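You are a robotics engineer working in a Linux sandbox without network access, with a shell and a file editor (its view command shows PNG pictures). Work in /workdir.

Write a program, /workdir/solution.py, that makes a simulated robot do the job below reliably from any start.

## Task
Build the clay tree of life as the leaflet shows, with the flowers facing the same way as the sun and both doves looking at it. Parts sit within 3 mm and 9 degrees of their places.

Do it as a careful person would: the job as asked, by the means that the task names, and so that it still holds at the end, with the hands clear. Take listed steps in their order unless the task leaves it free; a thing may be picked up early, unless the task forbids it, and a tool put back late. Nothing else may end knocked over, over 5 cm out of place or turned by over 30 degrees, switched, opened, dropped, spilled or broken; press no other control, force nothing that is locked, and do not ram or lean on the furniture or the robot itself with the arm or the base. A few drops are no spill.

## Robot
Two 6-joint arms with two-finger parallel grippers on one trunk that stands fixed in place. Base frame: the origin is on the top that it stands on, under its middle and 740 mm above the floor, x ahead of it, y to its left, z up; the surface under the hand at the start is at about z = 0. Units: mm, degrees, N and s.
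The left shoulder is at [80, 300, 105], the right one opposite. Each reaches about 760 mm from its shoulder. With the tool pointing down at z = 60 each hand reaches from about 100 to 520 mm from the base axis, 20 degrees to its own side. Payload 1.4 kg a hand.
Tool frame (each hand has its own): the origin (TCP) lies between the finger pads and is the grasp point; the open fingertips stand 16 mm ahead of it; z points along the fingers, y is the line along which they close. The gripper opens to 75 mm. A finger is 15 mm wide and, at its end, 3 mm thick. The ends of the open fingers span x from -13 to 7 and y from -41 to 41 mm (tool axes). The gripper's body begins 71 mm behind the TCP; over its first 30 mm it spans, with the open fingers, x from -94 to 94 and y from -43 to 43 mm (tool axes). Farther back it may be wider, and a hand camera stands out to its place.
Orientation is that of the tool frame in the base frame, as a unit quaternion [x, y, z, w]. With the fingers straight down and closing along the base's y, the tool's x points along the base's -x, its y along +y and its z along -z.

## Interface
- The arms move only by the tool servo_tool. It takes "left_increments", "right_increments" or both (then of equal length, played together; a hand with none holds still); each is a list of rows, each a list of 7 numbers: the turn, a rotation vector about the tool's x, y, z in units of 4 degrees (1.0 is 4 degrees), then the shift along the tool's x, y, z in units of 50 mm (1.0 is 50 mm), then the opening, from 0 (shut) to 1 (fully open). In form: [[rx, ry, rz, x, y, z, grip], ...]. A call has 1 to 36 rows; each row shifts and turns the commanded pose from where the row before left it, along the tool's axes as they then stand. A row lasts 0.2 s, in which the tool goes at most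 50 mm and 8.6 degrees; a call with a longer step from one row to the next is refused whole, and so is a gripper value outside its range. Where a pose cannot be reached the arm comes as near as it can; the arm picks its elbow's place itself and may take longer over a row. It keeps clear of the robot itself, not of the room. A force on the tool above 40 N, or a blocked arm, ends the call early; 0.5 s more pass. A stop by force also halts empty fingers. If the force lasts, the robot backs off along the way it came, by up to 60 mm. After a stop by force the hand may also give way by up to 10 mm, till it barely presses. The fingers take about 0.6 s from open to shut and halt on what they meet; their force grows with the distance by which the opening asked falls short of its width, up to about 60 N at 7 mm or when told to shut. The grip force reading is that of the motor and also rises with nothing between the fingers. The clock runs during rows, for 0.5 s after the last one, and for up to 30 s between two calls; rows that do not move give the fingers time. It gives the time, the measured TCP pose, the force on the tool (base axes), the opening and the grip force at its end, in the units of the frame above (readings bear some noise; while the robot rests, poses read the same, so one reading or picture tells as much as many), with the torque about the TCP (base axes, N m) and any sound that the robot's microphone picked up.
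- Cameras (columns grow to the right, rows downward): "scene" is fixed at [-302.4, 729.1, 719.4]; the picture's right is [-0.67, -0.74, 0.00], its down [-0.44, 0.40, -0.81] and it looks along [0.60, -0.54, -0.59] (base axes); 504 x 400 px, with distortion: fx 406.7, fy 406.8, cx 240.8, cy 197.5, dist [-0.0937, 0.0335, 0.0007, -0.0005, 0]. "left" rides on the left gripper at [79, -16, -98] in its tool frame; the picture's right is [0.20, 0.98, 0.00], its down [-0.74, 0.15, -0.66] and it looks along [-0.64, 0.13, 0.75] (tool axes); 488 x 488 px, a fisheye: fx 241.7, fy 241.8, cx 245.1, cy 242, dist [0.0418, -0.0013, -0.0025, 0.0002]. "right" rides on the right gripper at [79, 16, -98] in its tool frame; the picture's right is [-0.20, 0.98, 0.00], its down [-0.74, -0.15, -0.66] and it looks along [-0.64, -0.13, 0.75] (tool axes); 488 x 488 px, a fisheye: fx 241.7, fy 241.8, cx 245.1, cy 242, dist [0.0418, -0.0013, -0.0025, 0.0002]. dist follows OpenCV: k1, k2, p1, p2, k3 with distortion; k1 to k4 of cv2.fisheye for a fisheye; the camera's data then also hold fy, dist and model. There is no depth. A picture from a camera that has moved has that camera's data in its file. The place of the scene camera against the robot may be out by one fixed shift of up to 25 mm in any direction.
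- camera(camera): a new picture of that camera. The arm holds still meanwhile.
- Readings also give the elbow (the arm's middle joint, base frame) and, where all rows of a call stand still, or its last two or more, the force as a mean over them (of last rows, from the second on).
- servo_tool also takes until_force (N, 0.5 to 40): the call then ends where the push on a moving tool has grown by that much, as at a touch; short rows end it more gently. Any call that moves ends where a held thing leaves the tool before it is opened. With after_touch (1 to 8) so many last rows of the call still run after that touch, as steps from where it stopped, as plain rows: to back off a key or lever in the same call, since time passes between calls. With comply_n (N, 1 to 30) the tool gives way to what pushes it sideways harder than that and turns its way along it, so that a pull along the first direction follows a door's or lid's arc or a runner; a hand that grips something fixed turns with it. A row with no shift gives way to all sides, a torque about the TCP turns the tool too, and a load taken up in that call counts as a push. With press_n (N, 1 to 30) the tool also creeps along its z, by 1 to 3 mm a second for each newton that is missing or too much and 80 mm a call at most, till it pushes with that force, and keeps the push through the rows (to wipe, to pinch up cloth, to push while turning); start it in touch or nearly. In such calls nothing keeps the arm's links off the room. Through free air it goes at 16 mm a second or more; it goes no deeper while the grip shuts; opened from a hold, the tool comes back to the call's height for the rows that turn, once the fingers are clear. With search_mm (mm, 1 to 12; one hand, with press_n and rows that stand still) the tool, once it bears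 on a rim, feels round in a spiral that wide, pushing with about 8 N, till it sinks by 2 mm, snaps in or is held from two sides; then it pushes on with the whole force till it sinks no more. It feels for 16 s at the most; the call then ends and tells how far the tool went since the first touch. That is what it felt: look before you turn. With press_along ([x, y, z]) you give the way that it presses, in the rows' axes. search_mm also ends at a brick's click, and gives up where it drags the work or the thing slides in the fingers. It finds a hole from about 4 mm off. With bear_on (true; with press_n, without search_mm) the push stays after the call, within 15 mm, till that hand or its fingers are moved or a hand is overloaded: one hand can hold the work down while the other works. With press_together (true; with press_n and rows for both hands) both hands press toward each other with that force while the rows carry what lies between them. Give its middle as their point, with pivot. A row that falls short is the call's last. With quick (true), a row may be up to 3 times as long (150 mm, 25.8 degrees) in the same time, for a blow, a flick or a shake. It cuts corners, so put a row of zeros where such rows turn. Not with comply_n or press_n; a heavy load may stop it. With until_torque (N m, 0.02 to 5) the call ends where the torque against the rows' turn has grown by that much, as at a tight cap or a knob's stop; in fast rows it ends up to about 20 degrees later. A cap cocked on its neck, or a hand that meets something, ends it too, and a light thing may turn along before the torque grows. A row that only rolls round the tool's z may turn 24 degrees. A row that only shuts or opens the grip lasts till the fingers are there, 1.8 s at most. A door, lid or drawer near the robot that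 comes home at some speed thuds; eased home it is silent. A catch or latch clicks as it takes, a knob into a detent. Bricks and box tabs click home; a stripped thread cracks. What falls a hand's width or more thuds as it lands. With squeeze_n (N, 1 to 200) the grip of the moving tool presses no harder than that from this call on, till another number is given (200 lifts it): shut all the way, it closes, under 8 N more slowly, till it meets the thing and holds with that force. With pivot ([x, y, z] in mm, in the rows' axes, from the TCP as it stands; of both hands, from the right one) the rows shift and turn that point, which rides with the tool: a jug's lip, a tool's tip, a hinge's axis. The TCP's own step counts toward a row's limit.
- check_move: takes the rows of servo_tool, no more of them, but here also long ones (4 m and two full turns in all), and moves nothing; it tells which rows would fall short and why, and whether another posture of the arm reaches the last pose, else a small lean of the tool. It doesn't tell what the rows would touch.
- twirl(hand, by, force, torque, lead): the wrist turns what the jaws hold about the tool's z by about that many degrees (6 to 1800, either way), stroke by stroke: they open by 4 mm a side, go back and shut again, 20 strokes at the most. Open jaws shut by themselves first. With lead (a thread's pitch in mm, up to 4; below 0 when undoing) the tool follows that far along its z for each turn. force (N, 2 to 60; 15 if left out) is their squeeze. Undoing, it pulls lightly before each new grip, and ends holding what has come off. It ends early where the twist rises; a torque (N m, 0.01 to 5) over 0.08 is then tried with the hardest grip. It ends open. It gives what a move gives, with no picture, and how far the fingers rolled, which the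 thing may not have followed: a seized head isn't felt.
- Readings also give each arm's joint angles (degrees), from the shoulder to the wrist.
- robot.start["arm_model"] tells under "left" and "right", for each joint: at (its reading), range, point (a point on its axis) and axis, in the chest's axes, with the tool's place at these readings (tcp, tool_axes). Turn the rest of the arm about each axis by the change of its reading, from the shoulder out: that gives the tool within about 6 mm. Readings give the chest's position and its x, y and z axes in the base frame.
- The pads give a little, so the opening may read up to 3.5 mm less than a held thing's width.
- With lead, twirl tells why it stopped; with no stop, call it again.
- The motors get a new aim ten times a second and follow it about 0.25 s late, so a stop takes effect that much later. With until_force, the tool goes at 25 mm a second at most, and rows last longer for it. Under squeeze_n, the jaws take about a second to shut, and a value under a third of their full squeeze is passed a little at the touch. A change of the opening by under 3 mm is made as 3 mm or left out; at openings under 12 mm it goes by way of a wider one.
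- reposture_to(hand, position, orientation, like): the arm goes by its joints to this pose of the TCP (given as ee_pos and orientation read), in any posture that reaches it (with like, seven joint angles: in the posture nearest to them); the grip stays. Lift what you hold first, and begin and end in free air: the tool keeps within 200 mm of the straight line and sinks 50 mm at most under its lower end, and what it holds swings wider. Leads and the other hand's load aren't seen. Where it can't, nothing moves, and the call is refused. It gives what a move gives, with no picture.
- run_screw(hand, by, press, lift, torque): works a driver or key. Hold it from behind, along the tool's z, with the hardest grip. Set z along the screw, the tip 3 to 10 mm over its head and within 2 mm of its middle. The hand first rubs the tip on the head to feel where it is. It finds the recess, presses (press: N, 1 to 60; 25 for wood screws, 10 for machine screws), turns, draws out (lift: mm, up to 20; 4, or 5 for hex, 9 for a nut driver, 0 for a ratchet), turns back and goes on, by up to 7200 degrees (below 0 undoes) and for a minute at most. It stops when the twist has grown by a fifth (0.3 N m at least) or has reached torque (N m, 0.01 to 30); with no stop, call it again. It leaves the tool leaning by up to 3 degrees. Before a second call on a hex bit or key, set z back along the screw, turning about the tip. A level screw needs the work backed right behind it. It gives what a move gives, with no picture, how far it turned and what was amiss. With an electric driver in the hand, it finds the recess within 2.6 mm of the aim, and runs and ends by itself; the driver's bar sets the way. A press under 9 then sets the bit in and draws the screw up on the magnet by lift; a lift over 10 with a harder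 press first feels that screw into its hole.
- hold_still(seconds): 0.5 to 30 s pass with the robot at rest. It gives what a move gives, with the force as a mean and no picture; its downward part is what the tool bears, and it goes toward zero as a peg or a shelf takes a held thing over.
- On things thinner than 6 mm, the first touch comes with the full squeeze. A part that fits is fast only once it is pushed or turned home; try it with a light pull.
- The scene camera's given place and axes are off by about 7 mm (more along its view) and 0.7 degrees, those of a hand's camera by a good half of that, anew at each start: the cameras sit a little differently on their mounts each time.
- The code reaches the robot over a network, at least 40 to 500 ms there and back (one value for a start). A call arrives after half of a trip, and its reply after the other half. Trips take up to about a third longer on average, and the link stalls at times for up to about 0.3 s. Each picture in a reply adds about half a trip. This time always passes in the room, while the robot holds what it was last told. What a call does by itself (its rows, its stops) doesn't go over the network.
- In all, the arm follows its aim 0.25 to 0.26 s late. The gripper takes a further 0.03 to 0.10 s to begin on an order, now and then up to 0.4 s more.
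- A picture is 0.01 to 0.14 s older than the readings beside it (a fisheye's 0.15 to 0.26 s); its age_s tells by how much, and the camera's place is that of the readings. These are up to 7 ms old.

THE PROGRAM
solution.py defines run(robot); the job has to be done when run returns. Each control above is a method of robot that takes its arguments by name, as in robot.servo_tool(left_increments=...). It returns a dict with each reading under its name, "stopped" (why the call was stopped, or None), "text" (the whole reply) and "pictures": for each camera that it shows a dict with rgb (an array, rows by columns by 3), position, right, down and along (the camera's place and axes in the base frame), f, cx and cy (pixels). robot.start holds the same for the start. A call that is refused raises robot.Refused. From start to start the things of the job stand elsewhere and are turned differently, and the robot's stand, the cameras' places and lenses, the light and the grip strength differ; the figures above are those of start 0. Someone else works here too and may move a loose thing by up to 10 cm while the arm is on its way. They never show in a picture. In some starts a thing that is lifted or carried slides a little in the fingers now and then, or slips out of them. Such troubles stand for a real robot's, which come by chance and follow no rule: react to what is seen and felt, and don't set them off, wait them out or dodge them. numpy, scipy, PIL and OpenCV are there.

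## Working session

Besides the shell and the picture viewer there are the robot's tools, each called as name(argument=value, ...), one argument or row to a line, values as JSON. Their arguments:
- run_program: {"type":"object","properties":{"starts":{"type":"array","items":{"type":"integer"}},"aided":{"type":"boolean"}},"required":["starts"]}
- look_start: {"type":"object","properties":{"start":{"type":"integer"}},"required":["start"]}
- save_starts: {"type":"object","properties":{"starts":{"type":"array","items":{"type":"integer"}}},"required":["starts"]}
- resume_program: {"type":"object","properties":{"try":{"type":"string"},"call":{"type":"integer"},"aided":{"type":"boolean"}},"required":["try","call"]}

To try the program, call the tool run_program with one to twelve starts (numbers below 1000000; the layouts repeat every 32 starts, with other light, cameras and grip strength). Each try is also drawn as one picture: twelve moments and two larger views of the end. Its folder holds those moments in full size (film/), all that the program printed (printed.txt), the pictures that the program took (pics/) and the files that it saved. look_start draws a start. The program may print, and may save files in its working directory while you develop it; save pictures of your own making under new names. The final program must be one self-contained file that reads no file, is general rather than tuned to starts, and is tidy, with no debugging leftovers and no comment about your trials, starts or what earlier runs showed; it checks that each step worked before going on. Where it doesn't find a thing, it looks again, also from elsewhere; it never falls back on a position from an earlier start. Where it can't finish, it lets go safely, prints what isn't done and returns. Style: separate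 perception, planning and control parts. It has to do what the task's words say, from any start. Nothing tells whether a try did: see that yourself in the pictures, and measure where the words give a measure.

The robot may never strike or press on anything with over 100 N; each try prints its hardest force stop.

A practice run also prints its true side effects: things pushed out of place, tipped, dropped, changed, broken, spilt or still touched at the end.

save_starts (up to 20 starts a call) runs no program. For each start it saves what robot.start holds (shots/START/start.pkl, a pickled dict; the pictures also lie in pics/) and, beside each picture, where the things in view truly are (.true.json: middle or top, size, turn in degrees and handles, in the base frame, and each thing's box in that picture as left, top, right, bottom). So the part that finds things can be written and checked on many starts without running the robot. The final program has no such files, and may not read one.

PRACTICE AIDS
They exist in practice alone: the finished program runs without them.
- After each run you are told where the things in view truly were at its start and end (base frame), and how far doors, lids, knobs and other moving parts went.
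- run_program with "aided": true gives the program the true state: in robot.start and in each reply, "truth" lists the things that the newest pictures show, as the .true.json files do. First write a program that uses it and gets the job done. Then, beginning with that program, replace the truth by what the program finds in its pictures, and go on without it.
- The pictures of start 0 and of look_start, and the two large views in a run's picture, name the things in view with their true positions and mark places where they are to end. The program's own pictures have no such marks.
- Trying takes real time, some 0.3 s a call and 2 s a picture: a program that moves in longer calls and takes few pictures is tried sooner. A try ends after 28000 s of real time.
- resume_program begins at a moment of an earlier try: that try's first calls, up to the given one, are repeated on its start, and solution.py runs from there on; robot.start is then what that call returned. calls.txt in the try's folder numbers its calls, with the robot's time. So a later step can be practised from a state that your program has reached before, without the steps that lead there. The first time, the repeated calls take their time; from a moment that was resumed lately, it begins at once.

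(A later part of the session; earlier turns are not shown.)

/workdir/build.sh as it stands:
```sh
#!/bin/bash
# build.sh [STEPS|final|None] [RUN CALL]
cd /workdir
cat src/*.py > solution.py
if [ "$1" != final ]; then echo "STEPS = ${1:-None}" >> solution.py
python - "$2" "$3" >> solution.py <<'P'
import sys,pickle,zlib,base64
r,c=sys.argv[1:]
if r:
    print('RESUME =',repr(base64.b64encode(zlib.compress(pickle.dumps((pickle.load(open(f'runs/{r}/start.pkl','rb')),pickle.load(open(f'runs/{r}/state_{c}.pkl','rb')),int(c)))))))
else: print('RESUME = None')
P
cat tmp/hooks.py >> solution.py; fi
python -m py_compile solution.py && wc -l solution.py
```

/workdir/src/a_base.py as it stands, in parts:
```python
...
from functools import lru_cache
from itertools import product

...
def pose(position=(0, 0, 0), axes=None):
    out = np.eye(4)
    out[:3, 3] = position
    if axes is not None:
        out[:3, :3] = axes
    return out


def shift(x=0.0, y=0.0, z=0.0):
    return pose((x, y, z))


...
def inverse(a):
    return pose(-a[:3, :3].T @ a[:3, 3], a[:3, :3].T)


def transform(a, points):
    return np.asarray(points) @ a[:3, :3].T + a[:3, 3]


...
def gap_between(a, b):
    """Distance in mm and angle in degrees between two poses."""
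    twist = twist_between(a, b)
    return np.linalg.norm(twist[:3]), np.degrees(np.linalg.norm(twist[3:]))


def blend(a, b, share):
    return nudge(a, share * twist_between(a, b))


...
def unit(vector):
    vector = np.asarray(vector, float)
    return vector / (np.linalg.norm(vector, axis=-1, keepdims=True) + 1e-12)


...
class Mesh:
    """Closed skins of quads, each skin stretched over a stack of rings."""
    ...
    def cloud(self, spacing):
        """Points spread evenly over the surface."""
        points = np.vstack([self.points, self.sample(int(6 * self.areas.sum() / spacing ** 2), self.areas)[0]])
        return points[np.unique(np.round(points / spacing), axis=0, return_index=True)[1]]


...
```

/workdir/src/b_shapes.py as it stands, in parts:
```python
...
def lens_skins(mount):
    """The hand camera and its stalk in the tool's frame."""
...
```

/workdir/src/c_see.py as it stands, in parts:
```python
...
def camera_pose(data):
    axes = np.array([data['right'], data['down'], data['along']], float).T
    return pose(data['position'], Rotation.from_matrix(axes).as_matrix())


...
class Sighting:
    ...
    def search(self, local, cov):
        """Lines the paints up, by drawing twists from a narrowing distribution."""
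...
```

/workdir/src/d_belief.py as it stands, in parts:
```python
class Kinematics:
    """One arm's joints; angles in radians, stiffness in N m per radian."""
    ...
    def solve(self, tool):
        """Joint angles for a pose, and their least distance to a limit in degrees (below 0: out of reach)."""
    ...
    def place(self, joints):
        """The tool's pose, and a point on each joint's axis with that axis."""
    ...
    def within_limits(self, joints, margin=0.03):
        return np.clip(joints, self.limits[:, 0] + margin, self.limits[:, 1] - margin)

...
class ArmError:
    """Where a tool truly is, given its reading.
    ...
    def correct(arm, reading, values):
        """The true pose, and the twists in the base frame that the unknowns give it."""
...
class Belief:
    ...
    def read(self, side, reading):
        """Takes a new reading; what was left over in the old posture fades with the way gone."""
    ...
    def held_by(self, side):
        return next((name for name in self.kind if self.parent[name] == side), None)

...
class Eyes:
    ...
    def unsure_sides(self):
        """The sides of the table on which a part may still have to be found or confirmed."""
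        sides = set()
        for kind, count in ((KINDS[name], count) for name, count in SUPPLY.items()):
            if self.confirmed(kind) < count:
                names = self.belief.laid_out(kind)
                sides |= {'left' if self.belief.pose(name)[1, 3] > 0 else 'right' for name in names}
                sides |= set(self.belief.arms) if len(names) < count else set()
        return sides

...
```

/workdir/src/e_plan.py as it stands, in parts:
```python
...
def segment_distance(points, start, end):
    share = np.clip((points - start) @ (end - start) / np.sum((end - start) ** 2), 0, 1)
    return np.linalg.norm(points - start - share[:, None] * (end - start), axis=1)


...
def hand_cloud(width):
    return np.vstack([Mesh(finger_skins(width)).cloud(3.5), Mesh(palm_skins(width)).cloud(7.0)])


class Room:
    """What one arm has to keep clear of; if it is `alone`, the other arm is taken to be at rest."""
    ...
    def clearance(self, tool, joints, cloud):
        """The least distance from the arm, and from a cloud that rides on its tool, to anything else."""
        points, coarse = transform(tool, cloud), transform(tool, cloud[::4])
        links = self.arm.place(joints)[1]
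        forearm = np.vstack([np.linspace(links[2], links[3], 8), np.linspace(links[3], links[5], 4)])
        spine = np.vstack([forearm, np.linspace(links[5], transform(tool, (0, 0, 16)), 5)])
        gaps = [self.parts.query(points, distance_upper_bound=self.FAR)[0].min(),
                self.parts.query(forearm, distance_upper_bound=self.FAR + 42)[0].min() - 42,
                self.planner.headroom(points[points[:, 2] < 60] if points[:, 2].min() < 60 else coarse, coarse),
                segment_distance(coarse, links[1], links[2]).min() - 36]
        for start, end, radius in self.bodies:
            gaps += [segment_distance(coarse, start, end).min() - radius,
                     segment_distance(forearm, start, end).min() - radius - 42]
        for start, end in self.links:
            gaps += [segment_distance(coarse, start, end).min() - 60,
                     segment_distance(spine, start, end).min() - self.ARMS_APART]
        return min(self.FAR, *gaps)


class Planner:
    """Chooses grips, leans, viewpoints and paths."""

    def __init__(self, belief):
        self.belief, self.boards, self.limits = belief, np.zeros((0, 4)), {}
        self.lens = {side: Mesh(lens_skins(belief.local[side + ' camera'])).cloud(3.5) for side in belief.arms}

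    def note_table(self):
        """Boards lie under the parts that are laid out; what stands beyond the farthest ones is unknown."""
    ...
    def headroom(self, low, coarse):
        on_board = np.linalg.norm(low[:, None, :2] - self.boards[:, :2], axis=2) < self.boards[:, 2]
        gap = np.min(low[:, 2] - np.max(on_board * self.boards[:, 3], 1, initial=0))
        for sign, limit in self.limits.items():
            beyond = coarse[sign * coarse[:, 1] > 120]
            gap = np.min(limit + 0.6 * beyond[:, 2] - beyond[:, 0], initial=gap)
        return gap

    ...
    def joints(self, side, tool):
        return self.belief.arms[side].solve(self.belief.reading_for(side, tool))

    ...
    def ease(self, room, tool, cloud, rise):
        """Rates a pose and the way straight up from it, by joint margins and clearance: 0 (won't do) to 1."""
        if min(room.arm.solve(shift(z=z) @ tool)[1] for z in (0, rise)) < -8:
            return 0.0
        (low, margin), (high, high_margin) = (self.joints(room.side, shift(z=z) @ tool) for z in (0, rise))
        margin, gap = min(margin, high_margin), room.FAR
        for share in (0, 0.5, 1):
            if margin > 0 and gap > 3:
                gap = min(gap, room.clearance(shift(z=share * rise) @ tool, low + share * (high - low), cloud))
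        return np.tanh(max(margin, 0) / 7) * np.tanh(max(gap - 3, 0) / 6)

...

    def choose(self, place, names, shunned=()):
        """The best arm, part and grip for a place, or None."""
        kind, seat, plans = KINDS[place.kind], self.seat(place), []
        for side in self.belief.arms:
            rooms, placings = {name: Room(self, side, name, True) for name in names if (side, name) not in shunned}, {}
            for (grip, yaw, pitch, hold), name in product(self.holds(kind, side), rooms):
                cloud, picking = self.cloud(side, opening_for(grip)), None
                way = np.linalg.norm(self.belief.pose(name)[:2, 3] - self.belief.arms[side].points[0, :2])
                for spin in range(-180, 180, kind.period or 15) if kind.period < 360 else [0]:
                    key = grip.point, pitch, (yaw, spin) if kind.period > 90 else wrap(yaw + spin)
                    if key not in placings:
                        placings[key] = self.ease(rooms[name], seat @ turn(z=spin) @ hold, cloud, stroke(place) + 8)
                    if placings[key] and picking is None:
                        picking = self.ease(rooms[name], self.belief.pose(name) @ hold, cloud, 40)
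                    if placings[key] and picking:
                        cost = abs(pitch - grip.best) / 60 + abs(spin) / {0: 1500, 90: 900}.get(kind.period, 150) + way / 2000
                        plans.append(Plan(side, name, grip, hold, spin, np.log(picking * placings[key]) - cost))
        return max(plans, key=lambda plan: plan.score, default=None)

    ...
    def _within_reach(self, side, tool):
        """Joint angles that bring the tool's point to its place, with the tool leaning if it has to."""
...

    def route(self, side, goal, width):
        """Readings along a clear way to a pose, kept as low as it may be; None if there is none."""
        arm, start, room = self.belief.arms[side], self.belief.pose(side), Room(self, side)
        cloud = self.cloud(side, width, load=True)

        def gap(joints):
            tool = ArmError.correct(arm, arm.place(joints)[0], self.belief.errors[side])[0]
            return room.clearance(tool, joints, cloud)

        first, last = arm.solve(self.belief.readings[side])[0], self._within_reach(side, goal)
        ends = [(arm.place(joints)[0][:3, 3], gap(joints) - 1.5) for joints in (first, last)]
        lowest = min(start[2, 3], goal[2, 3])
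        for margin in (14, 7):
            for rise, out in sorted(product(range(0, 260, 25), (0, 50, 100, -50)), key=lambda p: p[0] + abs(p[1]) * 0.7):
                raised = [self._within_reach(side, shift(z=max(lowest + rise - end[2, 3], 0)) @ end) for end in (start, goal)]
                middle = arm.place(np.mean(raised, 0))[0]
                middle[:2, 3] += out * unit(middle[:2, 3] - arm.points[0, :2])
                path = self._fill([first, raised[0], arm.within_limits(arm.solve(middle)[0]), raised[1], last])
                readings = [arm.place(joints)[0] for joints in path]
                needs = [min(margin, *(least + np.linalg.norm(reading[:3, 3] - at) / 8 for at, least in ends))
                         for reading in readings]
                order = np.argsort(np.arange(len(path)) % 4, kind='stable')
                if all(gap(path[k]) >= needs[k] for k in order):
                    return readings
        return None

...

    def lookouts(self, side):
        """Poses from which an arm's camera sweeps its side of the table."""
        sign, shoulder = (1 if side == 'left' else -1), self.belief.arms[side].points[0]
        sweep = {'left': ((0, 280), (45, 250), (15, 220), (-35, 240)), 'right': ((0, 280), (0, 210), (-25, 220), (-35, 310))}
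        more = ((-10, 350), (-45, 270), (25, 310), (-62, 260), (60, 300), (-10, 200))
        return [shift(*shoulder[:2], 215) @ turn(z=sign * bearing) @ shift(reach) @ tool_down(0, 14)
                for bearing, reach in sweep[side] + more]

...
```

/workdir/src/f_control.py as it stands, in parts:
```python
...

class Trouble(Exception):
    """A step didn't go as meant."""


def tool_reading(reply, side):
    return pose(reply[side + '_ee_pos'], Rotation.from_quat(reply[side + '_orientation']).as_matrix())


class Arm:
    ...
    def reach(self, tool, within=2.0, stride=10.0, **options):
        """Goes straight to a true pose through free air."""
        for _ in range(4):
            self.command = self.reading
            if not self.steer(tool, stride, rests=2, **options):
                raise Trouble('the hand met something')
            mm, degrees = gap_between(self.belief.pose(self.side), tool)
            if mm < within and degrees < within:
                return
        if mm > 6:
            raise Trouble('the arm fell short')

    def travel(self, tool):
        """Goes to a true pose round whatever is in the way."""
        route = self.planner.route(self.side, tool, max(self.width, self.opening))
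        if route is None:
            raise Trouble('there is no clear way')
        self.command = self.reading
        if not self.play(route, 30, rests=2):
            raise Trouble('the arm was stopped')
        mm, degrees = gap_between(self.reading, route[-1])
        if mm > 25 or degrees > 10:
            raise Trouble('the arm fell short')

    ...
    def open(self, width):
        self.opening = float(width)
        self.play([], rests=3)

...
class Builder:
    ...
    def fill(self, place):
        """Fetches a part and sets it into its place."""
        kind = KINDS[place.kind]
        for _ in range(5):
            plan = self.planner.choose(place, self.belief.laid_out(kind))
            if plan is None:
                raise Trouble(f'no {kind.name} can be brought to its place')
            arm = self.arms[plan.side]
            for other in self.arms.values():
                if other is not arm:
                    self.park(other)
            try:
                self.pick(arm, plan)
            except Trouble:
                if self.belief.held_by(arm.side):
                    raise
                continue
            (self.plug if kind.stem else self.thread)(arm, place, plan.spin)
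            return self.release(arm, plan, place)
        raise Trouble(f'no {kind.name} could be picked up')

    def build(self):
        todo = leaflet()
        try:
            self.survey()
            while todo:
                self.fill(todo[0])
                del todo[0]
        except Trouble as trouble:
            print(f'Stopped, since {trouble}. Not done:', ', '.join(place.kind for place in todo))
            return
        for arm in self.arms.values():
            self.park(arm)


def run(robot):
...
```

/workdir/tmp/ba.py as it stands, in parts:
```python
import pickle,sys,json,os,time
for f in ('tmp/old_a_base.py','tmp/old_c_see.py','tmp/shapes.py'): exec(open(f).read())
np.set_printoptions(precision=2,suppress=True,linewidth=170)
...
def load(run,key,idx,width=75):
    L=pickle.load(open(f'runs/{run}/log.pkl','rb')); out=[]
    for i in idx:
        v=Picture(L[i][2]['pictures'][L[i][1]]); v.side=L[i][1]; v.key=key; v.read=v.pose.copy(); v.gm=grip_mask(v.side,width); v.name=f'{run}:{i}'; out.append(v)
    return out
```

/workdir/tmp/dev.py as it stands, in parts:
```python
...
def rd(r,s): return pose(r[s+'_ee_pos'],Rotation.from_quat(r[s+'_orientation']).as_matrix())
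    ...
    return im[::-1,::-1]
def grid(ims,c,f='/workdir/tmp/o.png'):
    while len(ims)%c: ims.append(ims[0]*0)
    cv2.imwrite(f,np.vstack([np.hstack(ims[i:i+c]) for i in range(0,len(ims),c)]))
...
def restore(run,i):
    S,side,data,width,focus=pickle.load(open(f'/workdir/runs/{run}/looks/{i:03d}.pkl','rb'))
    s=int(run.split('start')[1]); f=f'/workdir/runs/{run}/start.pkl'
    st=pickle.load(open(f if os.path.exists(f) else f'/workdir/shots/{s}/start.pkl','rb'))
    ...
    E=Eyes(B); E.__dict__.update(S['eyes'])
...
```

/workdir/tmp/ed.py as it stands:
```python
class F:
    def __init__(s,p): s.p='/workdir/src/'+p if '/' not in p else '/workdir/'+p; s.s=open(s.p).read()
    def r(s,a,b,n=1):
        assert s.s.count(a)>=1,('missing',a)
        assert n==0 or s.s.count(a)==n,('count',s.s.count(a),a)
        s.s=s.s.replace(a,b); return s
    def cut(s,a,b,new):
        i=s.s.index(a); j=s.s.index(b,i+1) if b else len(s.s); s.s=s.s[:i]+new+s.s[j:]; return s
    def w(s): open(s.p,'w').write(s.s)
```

run_program(
  starts=[4],
)

```text
start 4: the program ran to its end; ended at 82 s after 342 calls; force stops 0; side effects: none; picture: runs/019_start4/film.png
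truly, at the start (base frame, mm): green bough middle [359.0, 371.0, 32.0], turned -91.0 degrees; teal bough middle [218.0, 302.0, 26.0], turned -91.0 degrees; sun crown middle [164.0, 445.0, 48.0], turned -91.0 degrees; orange bead middle [240.0, 487.0, 25.0], turned -91.0 degrees; orange bead middle [239.0, 415.0, 25.0], turned -91.0 degrees; candle middle [396.0, -156.0, 44.0], turned -87.0 degrees; candle middle [402.0, -300.0, 44.0], turned -87.0 degrees; pink flower middle [340.0, -303.0, 34.0], turned -87.0 degrees; pink flower middle [210.0, -165.0, 34.0], turned -87.0 degrees; red clay apple middle [334.0, -159.0, 31.0], turned -87.0 degrees; red clay apple middle [216.0, -308.0, 31.0], turned -87.0 degrees; yellow flower middle [275.0, -234.0, 34.0], turned -87.0 degrees; yellow flower middle [272.0, -162.0, 34.0], turned -87.0 degrees; blue flower middle [213.0, -236.0, 34.0], turned -87.0 degrees; blue flower middle [337.0, -231.0, 34.0], turned -87.0 degrees; white dove middle [399.0, -228.0, 32.0], turned -87.0 degrees
truly, at the end (base frame, mm): green bough middle [359.0, 371.0, 32.0], turned -91.0 degrees; teal bough middle [218.0, 302.0, 26.0], turned -91.0 degrees; sun crown middle [164.0, 445.0, 48.0], turned -91.0 degrees; orange bead middle [240.0, 487.0, 25.0], turned -91.0 degrees; orange bead middle [239.0, 415.0, 25.0], turned -91.0 degrees; candle middle [396.0, -156.0, 44.0], turned -87.0 degrees; candle middle [402.0, -300.0, 44.0], turned -87.0 degrees; pink flower middle [340.0, -303.0, 34.0], turned -87.0 degrees; pink flower middle [210.0, -165.0, 34.0], turned -87.0 degrees; red clay apple middle [334.0, -159.0, 31.0], turned -87.0 degrees; red clay apple middle [216.0, -308.0, 31.0], turned -87.0 degrees; yellow flower middle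 [275.0, -234.0, 34.0], turned -87.0 degrees; yellow flower middle [272.0, -162.0, 34.0], turned -87.0 degrees; blue flower middle [213.0, -236.0, 34.0], turned -87.0 degrees; blue flower middle [337.0, -231.0, 34.0], turned -87.0 degrees; white dove middle [399.0, -228.0, 32.0], turned -87.0 degrees
right hand would fall short: row 4, 5, 6, 7, 8, 9, 10, 11, 12, 13, 14, 15, 16, 17, 18, 19, 20, 21, 22, 23, 24 (row 4: the arm would meet the robot's body; short by 30.0 mm and 7.0 degrees; no clear posture reaches the last pose from here)
right hand would fall short: row 23, 24 (row 23: the arm would meet the other arm; short by 4.0 mm and 0.0 degrees; no clear posture reaches the last pose from here; it does with the tool turned by [-2.0, 10.0, 11.0] degrees about the base axes)
```

```bash
cd /workdir; cat > tmp/t8.py <<'E'
exec(open('tmp/dev.py').read()); import re,collections
st,rest,out=pickle.load(open('runs/019_start4/probe.pkl','rb'))
K={s:Kinematics(st,s) for s in rest}; M={s:inverse(rd(st,s))@camera_pose(st['pictures'][s]) for s in rest}
D=[]; cnt=collections.Counter()
for side,mode,way,text in out:
    m=re.search(r'\(row (\d+): ([^;]*);',text)
    why=m[2] if m else 'ok'; k=int(m[1])-1 if m else 99; cnt[mode,why[:45],k<5]+=1
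    if m and k>=5: D.append((side,mode,why,way[k-1],way[k],float(re.search(r'short by ([\d.]+)',text)[1])))
if __name__=='__main__':
  print(cnt)
  for mode0 in ('own','pole','other'):
    rows=[]
    for side,mode,why,a,b,short in D:
        if mode!=mode0 or 'meet' not in why: continue
        T=blend(b,a,min(short/10,1)); k=K[side]; L=k.place(k.solve(T)[0])[1]; o='left' if side=='right' else 'right'; O=K[o].place(K[o].solve(rest[o])[0])[1]
        P=np.vstack([transform(T,[(0,0,16),(-20,0,-40),(-44,0,-84),M[side][:3,3],(-44,0,-150)])])
        if mode=='own': d=[segment_distance(P,L[0]*(1,1,0),L[0]+(0,0,50)),segment_distance(P,L[1],L[2])]
        elif mode=='pole': d=[segment_distance(P,np.zeros(3),np.array([0,0,700.]))]
        else: d=[np.minimum(segment_distance(P,O[0]*(1,1,0),O[1]),segment_distance(P,O[1],O[2]))]
        rows.append((why[-12:],np.round(T[2,3]),*[np.int32(x) for x in d]))
    print(mode0,len(rows))
    for r in rows[:22]: print(*r)
E
python tmp/t8.py
```

```text
Counter({('own', "the arm would meet the robot's body", False): 99, ('own', 'joint 4 at its end (1 is at the shoulder)', False): 40, ('pole', 'ok', False): 37, ('pole', "the arm would meet the robot's body", False): 35, ('other', 'the arm would meet the other arm', False): 29, ('own', 'ok', False): 28, ('other', 'joint 4 at its end (1 is at the shoulder)', False): 22, ('other', "the arm would meet the robot's body", False): 19, ('pole', "the arm would meet the robot's body", True): 12, ('other', "the arm can't take that pose from this postur", False): 8, ('other', 'ok', False): 6, ('own', "the arm would meet the robot's body", True): 3, ('own', 'joint 4, 6 at its end (1 is at the shoulder)', False): 1, ('own', 'joint 6 at its end (1 is at the shoulder)', False): 1})
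own 99
robot's body 108.0 [114 119 141 169 187] [ 95 104 130 161 168]
robot's body 77.0 [127 132 149 125 179] [116 113 135 118 165]
robot's body 86.0 [125 128 148 122 179] [110 110 135 115 166]
robot's body 50.0 [131 129 132 177 156] [133 111 116 160 141]
robot's body 52.0 [130 131 138 170 162] [130 112 121 159 149]
robot's body 77.0 [108 125 155  71 184] [ 98 106 140  50 169]
robot's body 53.0 [175 170 175  79 175] [169 150 158  62 164]
robot's body 108.0 [105 131 168 135 214] [ 88 114 151  81 184]
robot's body 58.0 [155 147 153  75 157] [148 128 137  61 148]
robot's body 98.0 [ 98 119 154 124 195] [ 83 102 140  99 175]
robot's body 144.0 [119 128 160  70 191] [102 119 156  49 183]
robot's body 72.0 [ 97 119 149 120 185] [ 93 100 132  98 166]
robot's body 60.0 [152 165 184 173 209] [148 146 165 156 187]
robot's body 41.0 [129 134 144 132 163] [137 117 124 124 149]
robot's body 63.0 [103 124 151  83 182] [102 104 134  62 165]
robot's body 62.0 [130 142 163  74 184] [125 122 146  63 170]
robot's body 112.0 [109 111 137 125 173] [ 93  99 129 114 159]
robot's body 70.0 [207 197 202  90 197] [193 177 185  71 186]
robot's body 44.0 [135 130 136 170 155] [143 116 116 160 139]
robot's body 110.0 [104 106 133 114 169] [ 86  94 127 107 158]
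robot's body 42.0 [192 178 175  86 159] [188 159 157  73 147]
robot's body 83.0 [123 124 140 169 175] [110 106 128 156 161]
pole 35
robot's body 49.0 [106  95  90  79  75]
robot's body 170.0 [85 76 73 99 71]
robot's body 60.0 [ 84  94 100 180 131]
robot's body 103.0 [ 74  76  90  85 100]
robot's body 46.0 [ 98 100 106 116 104]
robot's body 55.0 [187 167 157  59 118]
robot's body 59.0 [111  97  91 141  91]
robot's body 105.0 [ 88  75  58 175  64]
robot's body 75.0 [80 85 94 91 89]
robot's body 92.0 [ 97  86  69 188  78]
robot's body 101.0 [114  88  74 136  73]
robot's body 88.0 [132 133 140  41 120]
robot's body 100.0 [ 74  67  53 177  67]
robot's body 60.0 [ 83  77  65 187  82]
robot's body 69.0 [100 106 119  25 104]
robot's body 102.0 [ 72  70  66 143  71]
robot's body 48.0 [103  99 100 100  90]
robot's body 92.0 [224 232 234 302 257]
robot's body 78.0 [80 84 95 92 95]
robot's body 62.0 [ 96  98 115  88 132]
robot's body 82.0 [ 81  79  79 121  83]
robot's body 57.0 [ 72  76  72 182  97]
other 48
he other arm 138.0 [ 66  90 108 189 159]
he other arm 55.0 [114 113 112 168 125]
robot's body 64.0 [ 90 110 123 209 161]
robot's body 51.0 [137 136 131 227 149]
robot's body 47.0 [137 142 145 212 169]
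robot's body 69.0 [138 159 174 251 219]
he other arm 92.0 [ 90  95  93 211 122]
he other arm 87.0 [ 78  94 102 208 139]
robot's body 60.0 [125 127 126 200 146]
he other arm 82.0 [109 111 111 173 126]
he other arm 67.0 [131 124 123 129 126]
he other arm 127.0 [100 104 108 163 135]
he other arm 82.0 [110 112 115 156 127]
he other arm 116.0 [101 109 115 184 143]
he other arm 108.0 [103 105 106 169 126]
robot's body 76.0 [126 126 121 217 141]
robot's body 46.0 [125 152 168 260 218]
robot's body 65.0 [ 99 127 144 234 191]
he other arm 69.0 [ 95 110 124 192 169]
he other arm 153.0 [ 98 104 112 162 145]
he other arm 42.0 [130 127 129 138 135]
robot's body 55.0 [ 94 112 122 219 158]
```

```bash
cd /workdir; cat > tmp/t9.py <<'E'
__name__='x'; exec(open('tmp/t8.py').read())
from scipy.optimize import minimize, differential_evolution
S=[]
for side,mode,why,a,b,short in D:
    if 'meet' not in why: continue
    T=blend(b,a,min(short/10,1)); k=K[side]; L=k.place(k.solve(T)[0])[1]; o='left' if side=='right' else 'right'; O=K[o].place(K[o].solve(rest[o])[0])[1]
    lens=transform(T,Mesh(lens_skins(M[side])).cloud(5)); hand=transform(T,hand_cloud(38)); fore=np.vstack([np.linspace(L[2],L[3],8),np.linspace(L[3],L[5],4)])
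    segs=[(L[0]*(1,1,0),L[0]),(L[1],L[2]),(np.zeros(3),np.array([0,0,700.])),(O[0]*(1,1,0),O[0]),(O[1],O[2]),(O[2],O[3])]
    S.append((mode,why,short,[[segment_distance(P,*s).min() for s in segs] for P in (lens,hand,fore)],T,L))
for mode in ('own','pole','other'):
    X=np.array([s[3] for s in S if s[0]==mode and s[2]<10]); print(mode,len(X))
    cols={'own':[0,1],'pole':[2],'other':[3,4,5]}[mode]
    for j,nm in enumerate(('lens','hand','fore')):
        for c in cols: print(' ',nm,c,np.percentile(X[:,j,c],[0,10,25,50,75,90,100]).round())
X=np.array([s[3] for s in S if s[0]=='own' and s[2]<10]); print(np.int32(X[:,:2,:2].reshape(-1,4))[np.argsort(X[:,0,1])].T)
X=np.array([s[3] for s in S if s[0]=='other' and s[2]<10]); print(np.int32(X[:,1,3:5])[np.argsort(X[:,1,3])].T)
X=np.array([s[3] for s in S if s[0]=='pole' and s[2]<10]); print(np.int32(X[:,:,2])[np.argsort(X[:,1,2])].T)
E
python tmp/t9.py
```

```text
own 64
  lens 0 [ 60.  78. 100. 138. 168. 182. 194.]
  lens 1 [ 34.  42.  50.  96. 126. 139. 144.]
  hand 0 [ 78.  85.  91.  97. 105. 133. 179.]
  hand 1 [ 47.  56.  61.  65.  78. 104. 147.]
  fore 0 [148. 182. 191. 202. 216. 228. 239.]
  fore 1 [0. 0. 0. 0. 0. 0. 0.]
pole 19
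  lens 2 [  2.  22.  41.  77. 103. 114. 258.]
  hand 2 [  1.  13.  19.  35.  58.  68. 164.]
  fore 2 [ 60.  65.  83.  98. 113. 123. 251.]
other 34
  lens 3 [ 90. 147. 165. 183. 194. 213. 224.]
  lens 4 [ 96. 126. 130. 147. 156. 182. 210.]
  lens 5 [190. 197. 222. 241. 265. 288. 324.]
  hand 3 [ 66.  76.  85.  92. 104. 111. 119.]
  hand 4 [ 35.  42.  50.  57.  76.  81. 117.]
  hand 5 [110. 129. 144. 162. 191. 211. 250.]
  fore 3 [164. 186. 191. 200. 222. 235. 252.]
  fore 4 [114. 122. 127. 136. 154. 175. 206.]
  fore 5 [164. 167. 173. 188. 215. 255. 296.]
[[102 114 101 103  92  97 110  93  96  95  75  82 111  59  94  69  76  82  66  65  76 123 168  88 155 144 101 108 148 110 119 119 140 129 162 167 136 137 132 139 151
  171 180 153 150 150 161 173 169 169 166 171 172 175 177 161 183 160 192 193 190 188 186 194]
 [ 34  34  36  36  39  39  41  41  43  44  45  45  46  46  47  49  49  49  51  51  55  61  64  64  68  71  75  81  87  87  94  95  96  99  99 100 104 105 106 107 113
  116 117 117 119 121 124 125 127 127 129 130 132 133 134 137 138 138 140 141 142 143 143 144]
 [ 99 107 117 153  91 159 109 130 173 155 115 156  83  97 106 104 178  81 133  81  78  84  89  87  89  84  95  93  89  85 102 104  84  87  96  90  99  93  96  99  88
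   91  87  87  96  98  93  91  96  97  95  97  94  98 103 118  98 109  96  98  97  97 123  96]
 [ 78  94  97 113  70 126  81  97 135 132  77 118  60  65  78  70 147  47 107  53  48  57  65  58  62  61  71  59  60  51  76  71  55  51  65  64  62  55  69  63  55
   60  64  64  60  59  63  63  62  60  64  61  61  62  62  86  67  86  70  70  69  71  94  70]]
[[ 66  69  73  74  79  79  80  83  84  85  85  86  86  86  87  89  89  94  94  96  96  99 101 102 103 104 104 106 109 110 111 115 116 118]
 [ 42  53  36  78  64  55  61  65  74  51  34  55  78  59  57  49  55  76  50  55  40  82  47  61  78 101  53  50  48  41  75  62 116 106]]
[[ 87 107  99  71  77 110  62 128 109  51  87  74  89  24   2  11  31  25 257]
 [  0  11  13  15  17  20  25  29  34  35  46  48  49  57  59  63  65  77 163]
 [ 63  90  77  64  69  88  97 121  59 113  96 127 102  96  99 100 113 112 250]]
```

```bash
cd /workdir; cat > tmp/t10.py <<'E'
exec(open('tmp/dev.py').read())
R=[]
for run in ('017_start2','018_start3','018_start6','018_start4'):
  for f in sorted(glob.glob(f'runs/{run}/looks/*.pkl')):
    i=int(f[-7:-4]); B,E,side,data,w,_=restore(run,i); T=B.readings[side]; k=B.arms[side]; L=k.place(k.solve(T)[0])[1]
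    o='left' if side=='right' else 'right'; O=B.arms[o].place(B.arms[o].solve(B.readings[o])[0])[1]
    lens=transform(T,Mesh(lens_skins(B.local[side+' camera'])).cloud(5)); hand=transform(T,hand_cloud(round(w)))
    R.append((segment_distance(lens,L[1],L[2]).min(),segment_distance(hand,L[1],L[2]).min(),segment_distance(hand,O[1],O[2]).min(),segment_distance(hand,O[0]*(1,1,0),O[0]).min(),run,i,side,T[:3,3].round()))
for c in range(3):
    print('min',c)
    for r in sorted(R,key=lambda r:r[c])[:5]: print(np.round(r[:4]),*r[4:])
B,E,*_=restore('018_start5',20); st=pickle.load(open('runs/018_start5/state_76.pkl','rb'))[0]; B.__dict__.update(st['belief']); B._frames={}
P=Planner(B); P.__dict__.update(st['planner']); print(P.limits)
room=Room(P,'left'); t=P.rest('left'); print(room.clearance(t,P.joints('left',t)[0],P.cloud('left',34)), B.pose('left')[:3,3], room.clearance(B.pose('left'),B.arms['left'].solve(B.readings['left'])[0],P.cloud('left',34)))
print(P.route('left',t,34) is None, B.pose('foot 1')[:3,3])
E
python tmp/t10.py; grep -n "PLAN\|look 1[0-9]" runs/018_start5/log.txt | cut -c1-150; sed -n 1,200p runs/018_start5/log.txt | grep -A3 "^76"
```

```text
min 0
[ 44.  94. 573. 572.] 018_start4 22 right [ 213. -311.   65.]
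[ 44.  93. 574. 572.] 018_start4 26 right [ 212. -312.   65.]
[ 45.  94. 574. 573.] 018_start4 24 right [ 212. -313.   65.]
[ 46.  95. 575. 574.] 018_start4 28 right [ 214. -312.   66.]
[ 46.  94. 576. 575.] 018_start4 30 right [ 213. -314.   66.]
min 1
[ 64.  56. 560. 556.] 017_start2 10 right [ 183. -324.   48.]
[132.  58. 535. 529.] 017_start2 86 right [ 189. -240.   52.]
[ 68.  60. 562. 559.] 017_start2 9 right [ 184. -324.   69.]
[100.  60. 518. 514.] 018_start3 99 right [ 193. -249.   47.]
[ 61.  62. 559. 555.] 018_start3 30 right [ 185. -319.   46.]
min 2
[248. 248.  97. 151.] 017_start2 18 left [ 182. -181.   84.]
[262. 254.  98. 132.] 017_start2 17 left [ 182. -179.   56.]
[265. 254.  99. 172.] 017_start2 35 right [208. 223. 167.]
[252. 250.  99. 144.] 017_start2 16 left [ 182. -177.   73.]
[241. 247. 100. 155.] 017_start2 15 left [ 182. -177.   97.]
{1: np.float64(452.04255509333143), -1: np.float64(424.9012060844113)}
25.0 [171.81  92.93  94.74] 6.12220068273171
True [230.39  91.09   0.24]
40:20 look 10 r ri:95/96 fo1:77/91 ap1:93/100 blfl1:72/80 yefl1:57/84 yefl2:55/86 do2:86/85 ca2:87/100 ca3:91/100 pifl2:67/96 pifl1:82/88 
62:22 PLAN green bough 1 left [-62.   0.  27.] yaw -90 pitch 20 spin 0 score -1.77
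65:24 look 11 l grbo1:83/95 fo1:73/67 
68:27 look 12 l grbo1:85/93 fo1:80/69 
72:31 look 13 l grbo1:76/92 fo1:76/67 
75:34 look 14 l grbo1:81/90 fo1:87/76 inhand 6.6,62.2,32.9
78:37 look 15 l grbo1:81/91 fo1:81/87 tip -4.2,1.8,11.6 lean 0.7,-0.7 yaw 0.1 inhand 6.6,62.1,33.0
83:41 look 16 l grbo1:82/91 fo1:81/89 tip 0.2,-0.3,5.1 lean -0.3,-0.1 yaw -0.1 inhand 6.6,62.1,33.0
90:47 look 17 l grbo1:82/90 fo1:78/89 tip -0.2,0.4,-8.2 lean -0.1,0.1 yaw -0.0 inhand 6.7,62.1,33.0
98:54 look 18 l grbo1:81/91 fo1:74/85 tip 0.1,0.5,-56.6 lean 0.4,-0.3 yaw 0.3 inhand 6.7,62.1,33.0
106:61 look 19 l grbo1:81/91 fo1:71/87 tip -0.4,0.2,-103.1 lean -0.2,-0.1 yaw -0.1 inhand 6.7,62.1,33.1
127:76 PLAN apple 1 right [ 0  0 19] yaw 15 pitch 20 spin 0 score -1.05
76 look 20 l fo1:75/80 grbo1:87/92 
76 PLACED green bough 1 [ 0.2 -0.   0.2] [-0.  -0.2  0.7] holder [ 0.  0. -1.]
76 FILL apple [62.1  0.  32.3] time 182.3
76 PLAN apple 1 right [ 0  0 19] yaw 15 pitch 20 spin 0 score -1.05
76 TROUBLE in fill there is no clear way
```

```bash
cd /workdir; cat > tmp/e1.py <<'E'
import sys; sys.path.insert(0,'/workdir/tmp')
from ed import F
f=F('e_plan.py')
f.cut("        points, coarse = transform(tool, cloud)","class Planner:",'''        plain, links, _ = self.arm.place(joints)
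        points, coarse = transform(tool, cloud), transform(tool, cloud[::4])
        forearm = np.vstack([np.linspace(links[2], links[3], 8), np.linspace(links[3], links[5], 4)])
        spine = np.vstack([forearm, np.linspace(links[5], transform(plain, (0, 0, 16)), 5)])
        to_upper_arm = segment_distance(transform(plain, cloud[::4]), links[1], links[2])
        gaps = [self.parts.query(points, distance_upper_bound=self.FAR)[0].min(),
                self.parts.query(forearm, distance_upper_bound=self.FAR + 42)[0].min() - 42,
                self.planner.headroom(points[points[:, 2] < 60] if points[:, 2].min() < 60 else coarse, coarse),
                np.min(to_upper_arm - np.where(cloud[::4, 0] > 30, 44, 50))]
        for start, end, radius in self.bodies:
            gaps += [segment_distance(coarse, start, end).min() - radius,
                     segment_distance(forearm, start, end).min() - radius - 42]
        for start, end in self.links:
            gaps += [segment_distance(coarse, start, end).min() - 75,
                     segment_distance(spine, start, end).min() - self.ARMS_APART]
        return min(self.FAR, *gaps)


class Way:
    """A search for a clear way between two postures. Near its ends it may be as tight as they are."""
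    LEVERS = np.array([430, 400, 350, 230, 200, 170])

    def __init__(self, room, cloud, first, last):
        self.room, self.arm, self.cloud, self.first, self.last = room, room.arm, cloud, first, last
        self.ends = [(self.arm.place(joints)[0][:3, 3], self._gap(joints)[1] - 1.5) for joints in (first, last)]

    def _gap(self, joints):
        reading = self.arm.place(joints)[0]
        tool = ArmError.correct(self.arm, reading, self.room.belief.errors[self.room.side])[0]
        return reading[:3, 3], self.room.clearance(tool, joints, self.cloud)

    def _free(self, joints, margin):
        point, gap = self._gap(joints)
        return gap >= min(margin, *(least + np.linalg.norm(point - end) / 8 for end, least in self.ends))

    def _fill(self, *knots):
        """Joint angles in even steps from knot to knot."""
        path = []
        for start, end in zip(knots, knots[1:]):
            count = int(np.ceil(np.max(np.abs(end - start) * self.LEVERS) / 16))
            path += [start + (end - start) * (k + 1) / count for k in range(count)]
        return path or [knots[-1]]

    def through(self, knots, margin):
        """The path through these postures if it is clear, else None."""
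        path = self._fill(*knots)
        order = np.argsort(np.arange(len(path)) % 4, kind='stable')
        return path if all(self._free(path[k], margin) for k in order) else None

    def explore(self, margin):
        """Grows trees of clear paths from both ends until they meet."""
        rng, trees = np.random.default_rng(0), ([[self.first]], [[self.last]])

        def grow(tree, aim, most):
            branch = min(tree, key=lambda branch: np.linalg.norm((branch[-1] - aim) * self.LEVERS))
            steps = list(takewhile(lambda joints: self._free(joints, margin), self._fill(branch[-1], aim)[:most]))
            tree += [branch + [joints] for joints in steps[::-3]]
            return branch + steps[-1:]

        for side in (0, 1) * 400:
            aim = self.first + rng.random() * (self.last - self.first) + rng.normal(size=6) * 170 / self.LEVERS
            own = grow(trees[side], self.arm.within_limits(aim), 6)
            other = grow(trees[1 - side], own[-1], None)
            if np.allclose(own[-1], other[-1]):
                return self._shorten((own + other[-2::-1])[::1 - 2 * side], margin)
        return None

    def _shorten(self, knots, margin):
        kept, at = [knots[0]], 0
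        while at < len(knots) - 1:
            at = next(k for k in range(len(knots) - 1, at, -1)
                      if k == at + 1 or self.through([knots[at], knots[k]], margin))
            kept.append(knots[at])
        return self._fill(*kept)


''')
f.cut("    def route(self","    def lookouts(",'''    def _arches(self, side, goal):
        """Postures by which to go up, over and down to a pose, the lowest first."""
        arm, start = self.belief.arms[side], self.belief.pose(side)
        lowest = min(start[2, 3], goal[2, 3])
        for rise, out in sorted(product(range(0, 260, 25), (0, 50, 100, -50)), key=lambda p: p[0] + 0.7 * abs(p[1])):
            up, down = (self._within_reach(side, shift(z=max(lowest + rise - end[2, 3], 0)) @ end) for end in (start, goal))
            middle = arm.place((up + down) / 2)[0]
            middle[:2, 3] += out * unit(middle[:2, 3] - arm.points[0, :2])
            yield up, arm.within_limits(arm.solve(middle)[0]), down

    def route(self, side, goal, width):
        """Readings along a clear way to a pose; None if there is none."""
        arm = self.belief.arms[side]
        first, last = arm.solve(self.belief.readings[side])[0], self._within_reach(side, goal)
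        way = Way(Room(self, side), self.cloud(side, width, load=True), first, last)
        arches = (way.through([first, *arch, last], margin) for margin in (14, 8) for arch in self._arches(side, goal))
        path = next(filter(None, arches), None) or way.explore(10) or way.explore(5)
        return path and [arm.place(joints)[0] for joints in path]

''')
f.w()
F('a_base.py').r("from itertools import product","from itertools import product, takewhile").w()
E
python tmp/e1.py; cat > tmp/t10.py <<'E'
exec(open('tmp/dev.py').read())
B,E,*_=restore('018_start5',20); st=pickle.load(open('runs/018_start5/state_76.pkl','rb'))[0]; B.__dict__.update(st['belief']); B._frames={}
P=Planner(B); P.__dict__.update(st['planner']); A=B.arms['left']
room=Room(P,'left'); t=P.rest('left'); c=P.cloud('left',34)
for z in range(0,140,15):
    j=P._within_reach('left',shift(z=z)@B.pose('left')); T=ArmError.correct(A,A.place(j)[0],B.errors['left'])[0]
    print(z,np.degrees(j).round(),round(room.clearance(T,j,c),1),room.parts.query(transform(T,c))[0].min().round(1))
t0=time.time(); r=P.route('left',t,34); print(time.time()-t0,len(r))
for x in r[::4]: print(x[:3,3].round(),np.degrees(A.solve(x)[0]).round())
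E
python tmp/t10.py
```

```text
0 [ 58. -16. 125.  56.  80. -29.] 6.1 6.1
15 [ 58. -16. 122.  60.  80. -29.] 6.5 6.5
30 [ 58. -16. 119.  63.  80. -29.] 16.8 16.8
45 [ 58. -16. 115.  66.  80. -29.] 22.7 22.7
60 [ 58. -15. 112.  70.  80. -29.] 25.0 27.0
75 [ 58. -15. 108.  73.  80. -29.] 25.0 30.9
90 [ 58. -14. 104.  76.  80. -29.] 25.0 33.1
105 [ 58. -13. 100.  80.  80. -29.] 25.0 36.5
120 [ 58. -12.  95.  83.  80. -29.] 25.0 44.2
135 [ 58. -11.  90.  86.  80. -29.] 25.0 54.7
5.246899366378784 54
[153. 102. 106.] [ 60. -17. 123.  59.  77. -24.]
[ 75.  98. 180.] [ 66. -25. 114.  70.  64.  -4.]
[ 85.  97. 202.] [ 61. -24. 110.  74.  63.   1.]
[127.  98. 203.] [ 53. -21. 107.  74.  66.   1.]
[170. 106. 205.] [ 44. -18. 103.  75.  68.   1.]
[211. 123. 205.] [ 36. -15. 100.  75.  71.   2.]
[250. 147. 206.] [ 27. -11.  97.  76.  73.   2.]
[284. 180. 205.] [19. -8. 94. 76. 76.  2.]
[313. 219. 205.] [10. -5. 91. 77. 78.  2.]
[335. 264. 204.] [ 2. -2. 88. 77. 81.  2.]
[348. 313. 202.] [-7.  1. 85. 78. 84.  2.]
[353. 366. 200.] [-15.   4.  82.  79.  86.   2.]
[348. 420. 197.] [-24.   7.  79.  79.  89.   2.]
[334. 473. 195.] [-32.  11.  76.  80.  91.   3.]
```

```bash
cd /workdir; cat >> tmp/t10.py <<'E'
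first,last=A.solve(B.readings['left'])[0],P._within_reach('left',t); W=Way(room,c,first,last)
for k,arch in enumerate(P._arches('left',t)):
    if k%6==0:
        path=W._fill(first,*arch,last); g=[W._gap(j)[1] for j in path]; i=np.argmin(g); T=A.place(path[i]); 
        print(k,round(min(g)),T[0][:3,3].round(),np.degrees(path[i]).round(),segment_distance(transform(T[0],c),T[1][1],T[1][2]).min().round(),room.parts.query(transform(T[0],c))[0].min().round(1))
E
python tmp/t10.py | tail -8
```

```text
0 0 [197. 116.  98.] [ 52. -14. 122.  58.  81. -27.] 101.0 0.4
6 1 [200. 127. 123.] [ 50. -15. 118.  64.  81. -26.] 102.0 1.0
12 5 [173. 107. 100.] [ 58. -16. 123.  58.  80. -29.] 99.0 3.2
18 5 [173. 107. 100.] [ 58. -16. 123.  58.  80. -29.] 99.0 3.2
24 5 [174. 105. 101.] [ 58. -16. 123.  58.  80. -29.] 100.0 2.4
30 5 [174. 105. 101.] [ 58. -16. 123.  58.  80. -29.] 100.0 2.4
36 4 [175. 103. 104.] [ 58. -17. 123.  57.  80. -29.] 101.0 2.6
42 4 [175. 104. 103.] [ 58. -16. 123.  58.  80. -29.] 101.0 2.1
```

```bash
cd /workdir; cat > tmp/e1.py <<'E'
import sys; sys.path.insert(0,'/workdir/tmp')
from ed import F
f=F('e_plan.py')
f.r('''            up, down = (self._within_reach(side, shift(z=max(lowest + rise - end[2, 3], 0)) @ end) for end in (start, goal))
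            middle = arm.place((up + down) / 2)[0]
            middle[:2, 3] += out * unit(middle[:2, 3] - arm.points[0, :2])
            yield up, arm.within_limits(arm.solve(middle)[0]), down
''','''            up, down = ([self._within_reach(side, shift(z=np.clip(lowest + rise - end[2, 3], 0, most)) @ end)
                         for most in (30, None)] for end in (start, goal))
            middle = arm.place((up[1] + down[1]) / 2)[0]
            middle[:2, 3] += out * unit(middle[:2, 3] - arm.points[0, :2])
            yield *up, arm.within_limits(arm.solve(middle)[0]), *down[::-1]
''')
f.r("self._gap(joints)[1] - 1.5)","self._gap(joints)[1] - 2)").r("np.linalg.norm(point - end) / 8","np.linalg.norm(point - end) / 10")
f.r('''    def choose(self, place, names, shunned=()):
        """The best arm, part and grip for a place, or None."""''','''    def shun(self, side, tool):
        """Notes a pose that has given trouble."""
        self.shunned.append((side, tool))

    def choose(self, place, names):
        """The best arm, part and grip for a place, or None."""''').r(" for name in names if (side, name) not in shunned}"," for name in names}")
f.r("self.belief, self.boards, self.limits = belief, np.zeros((0, 4)), {}","self.belief, self.boards, self.limits, self.shunned = belief, np.zeros((0, 4)), {}, []")
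f.r("        return np.tanh(max(margin, 0) / 7) * np.tanh(max(gap - 3, 0) / 6)","""        troubles = sum(side == room.side and np.all(np.less(gap_between(pose, tool), (25, 13)))
                       for side, pose in self.shunned)
        return np.tanh(max(margin, 0) / 7) * np.tanh(max(gap - 3, 0) / 6) * 0.2 ** troubles""".replace("gap_between(pose,","gap_between(bad,").replace("for side, pose in","for side, bad in"))
f.w()
f=F('f_control.py')
f.r('''class Trouble(Exception):
    """A step didn't go as meant."""
''','''class Trouble(Exception):
    """A step didn't go as meant."""


class Blocked(Trouble):
    """The arm could not get to a pose."""
''')
f.r("raise Trouble('the hand met something')","raise Blocked('the arm was stopped')").r("raise Trouble('the arm fell short')","raise Blocked('the arm fell short')",2).r("raise Trouble('there is no clear way')","raise Blocked('there is no clear way')").r("raise Trouble('the arm was stopped')","raise Blocked('the arm was stopped')")
f.r('''            except Trouble:
                if self.belief.held_by(arm.side):
                    raise
                continue
''','''            except Trouble as trouble:
                if self.belief.held_by(arm.side):
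                    raise
                if isinstance(trouble, Blocked):
                    self.planner.shun(arm.side, self.belief.pose(plan.name) @ plan.hold)
                continue
''')
f.w()
E
python tmp/e1.py; python tmp/t10.py 2>&1 | tail -8 | head -3; sed -i 's/P.__dict__.update/P.__dict__.update/' tmp/t10.py; ./build.sh
```

```text
0 0 [197. 116.  98.] [ 52. -14. 122.  58.  81. -27.] 101.0 0.4
6 1 [200. 127. 123.] [ 50. -15. 118.  64.  81. -26.] 102.0 1.0
12 6 [172. 108.  99.] [ 58. -16. 123.  58.  80. -29.] 98.0 3.7
1905 solution.py
```

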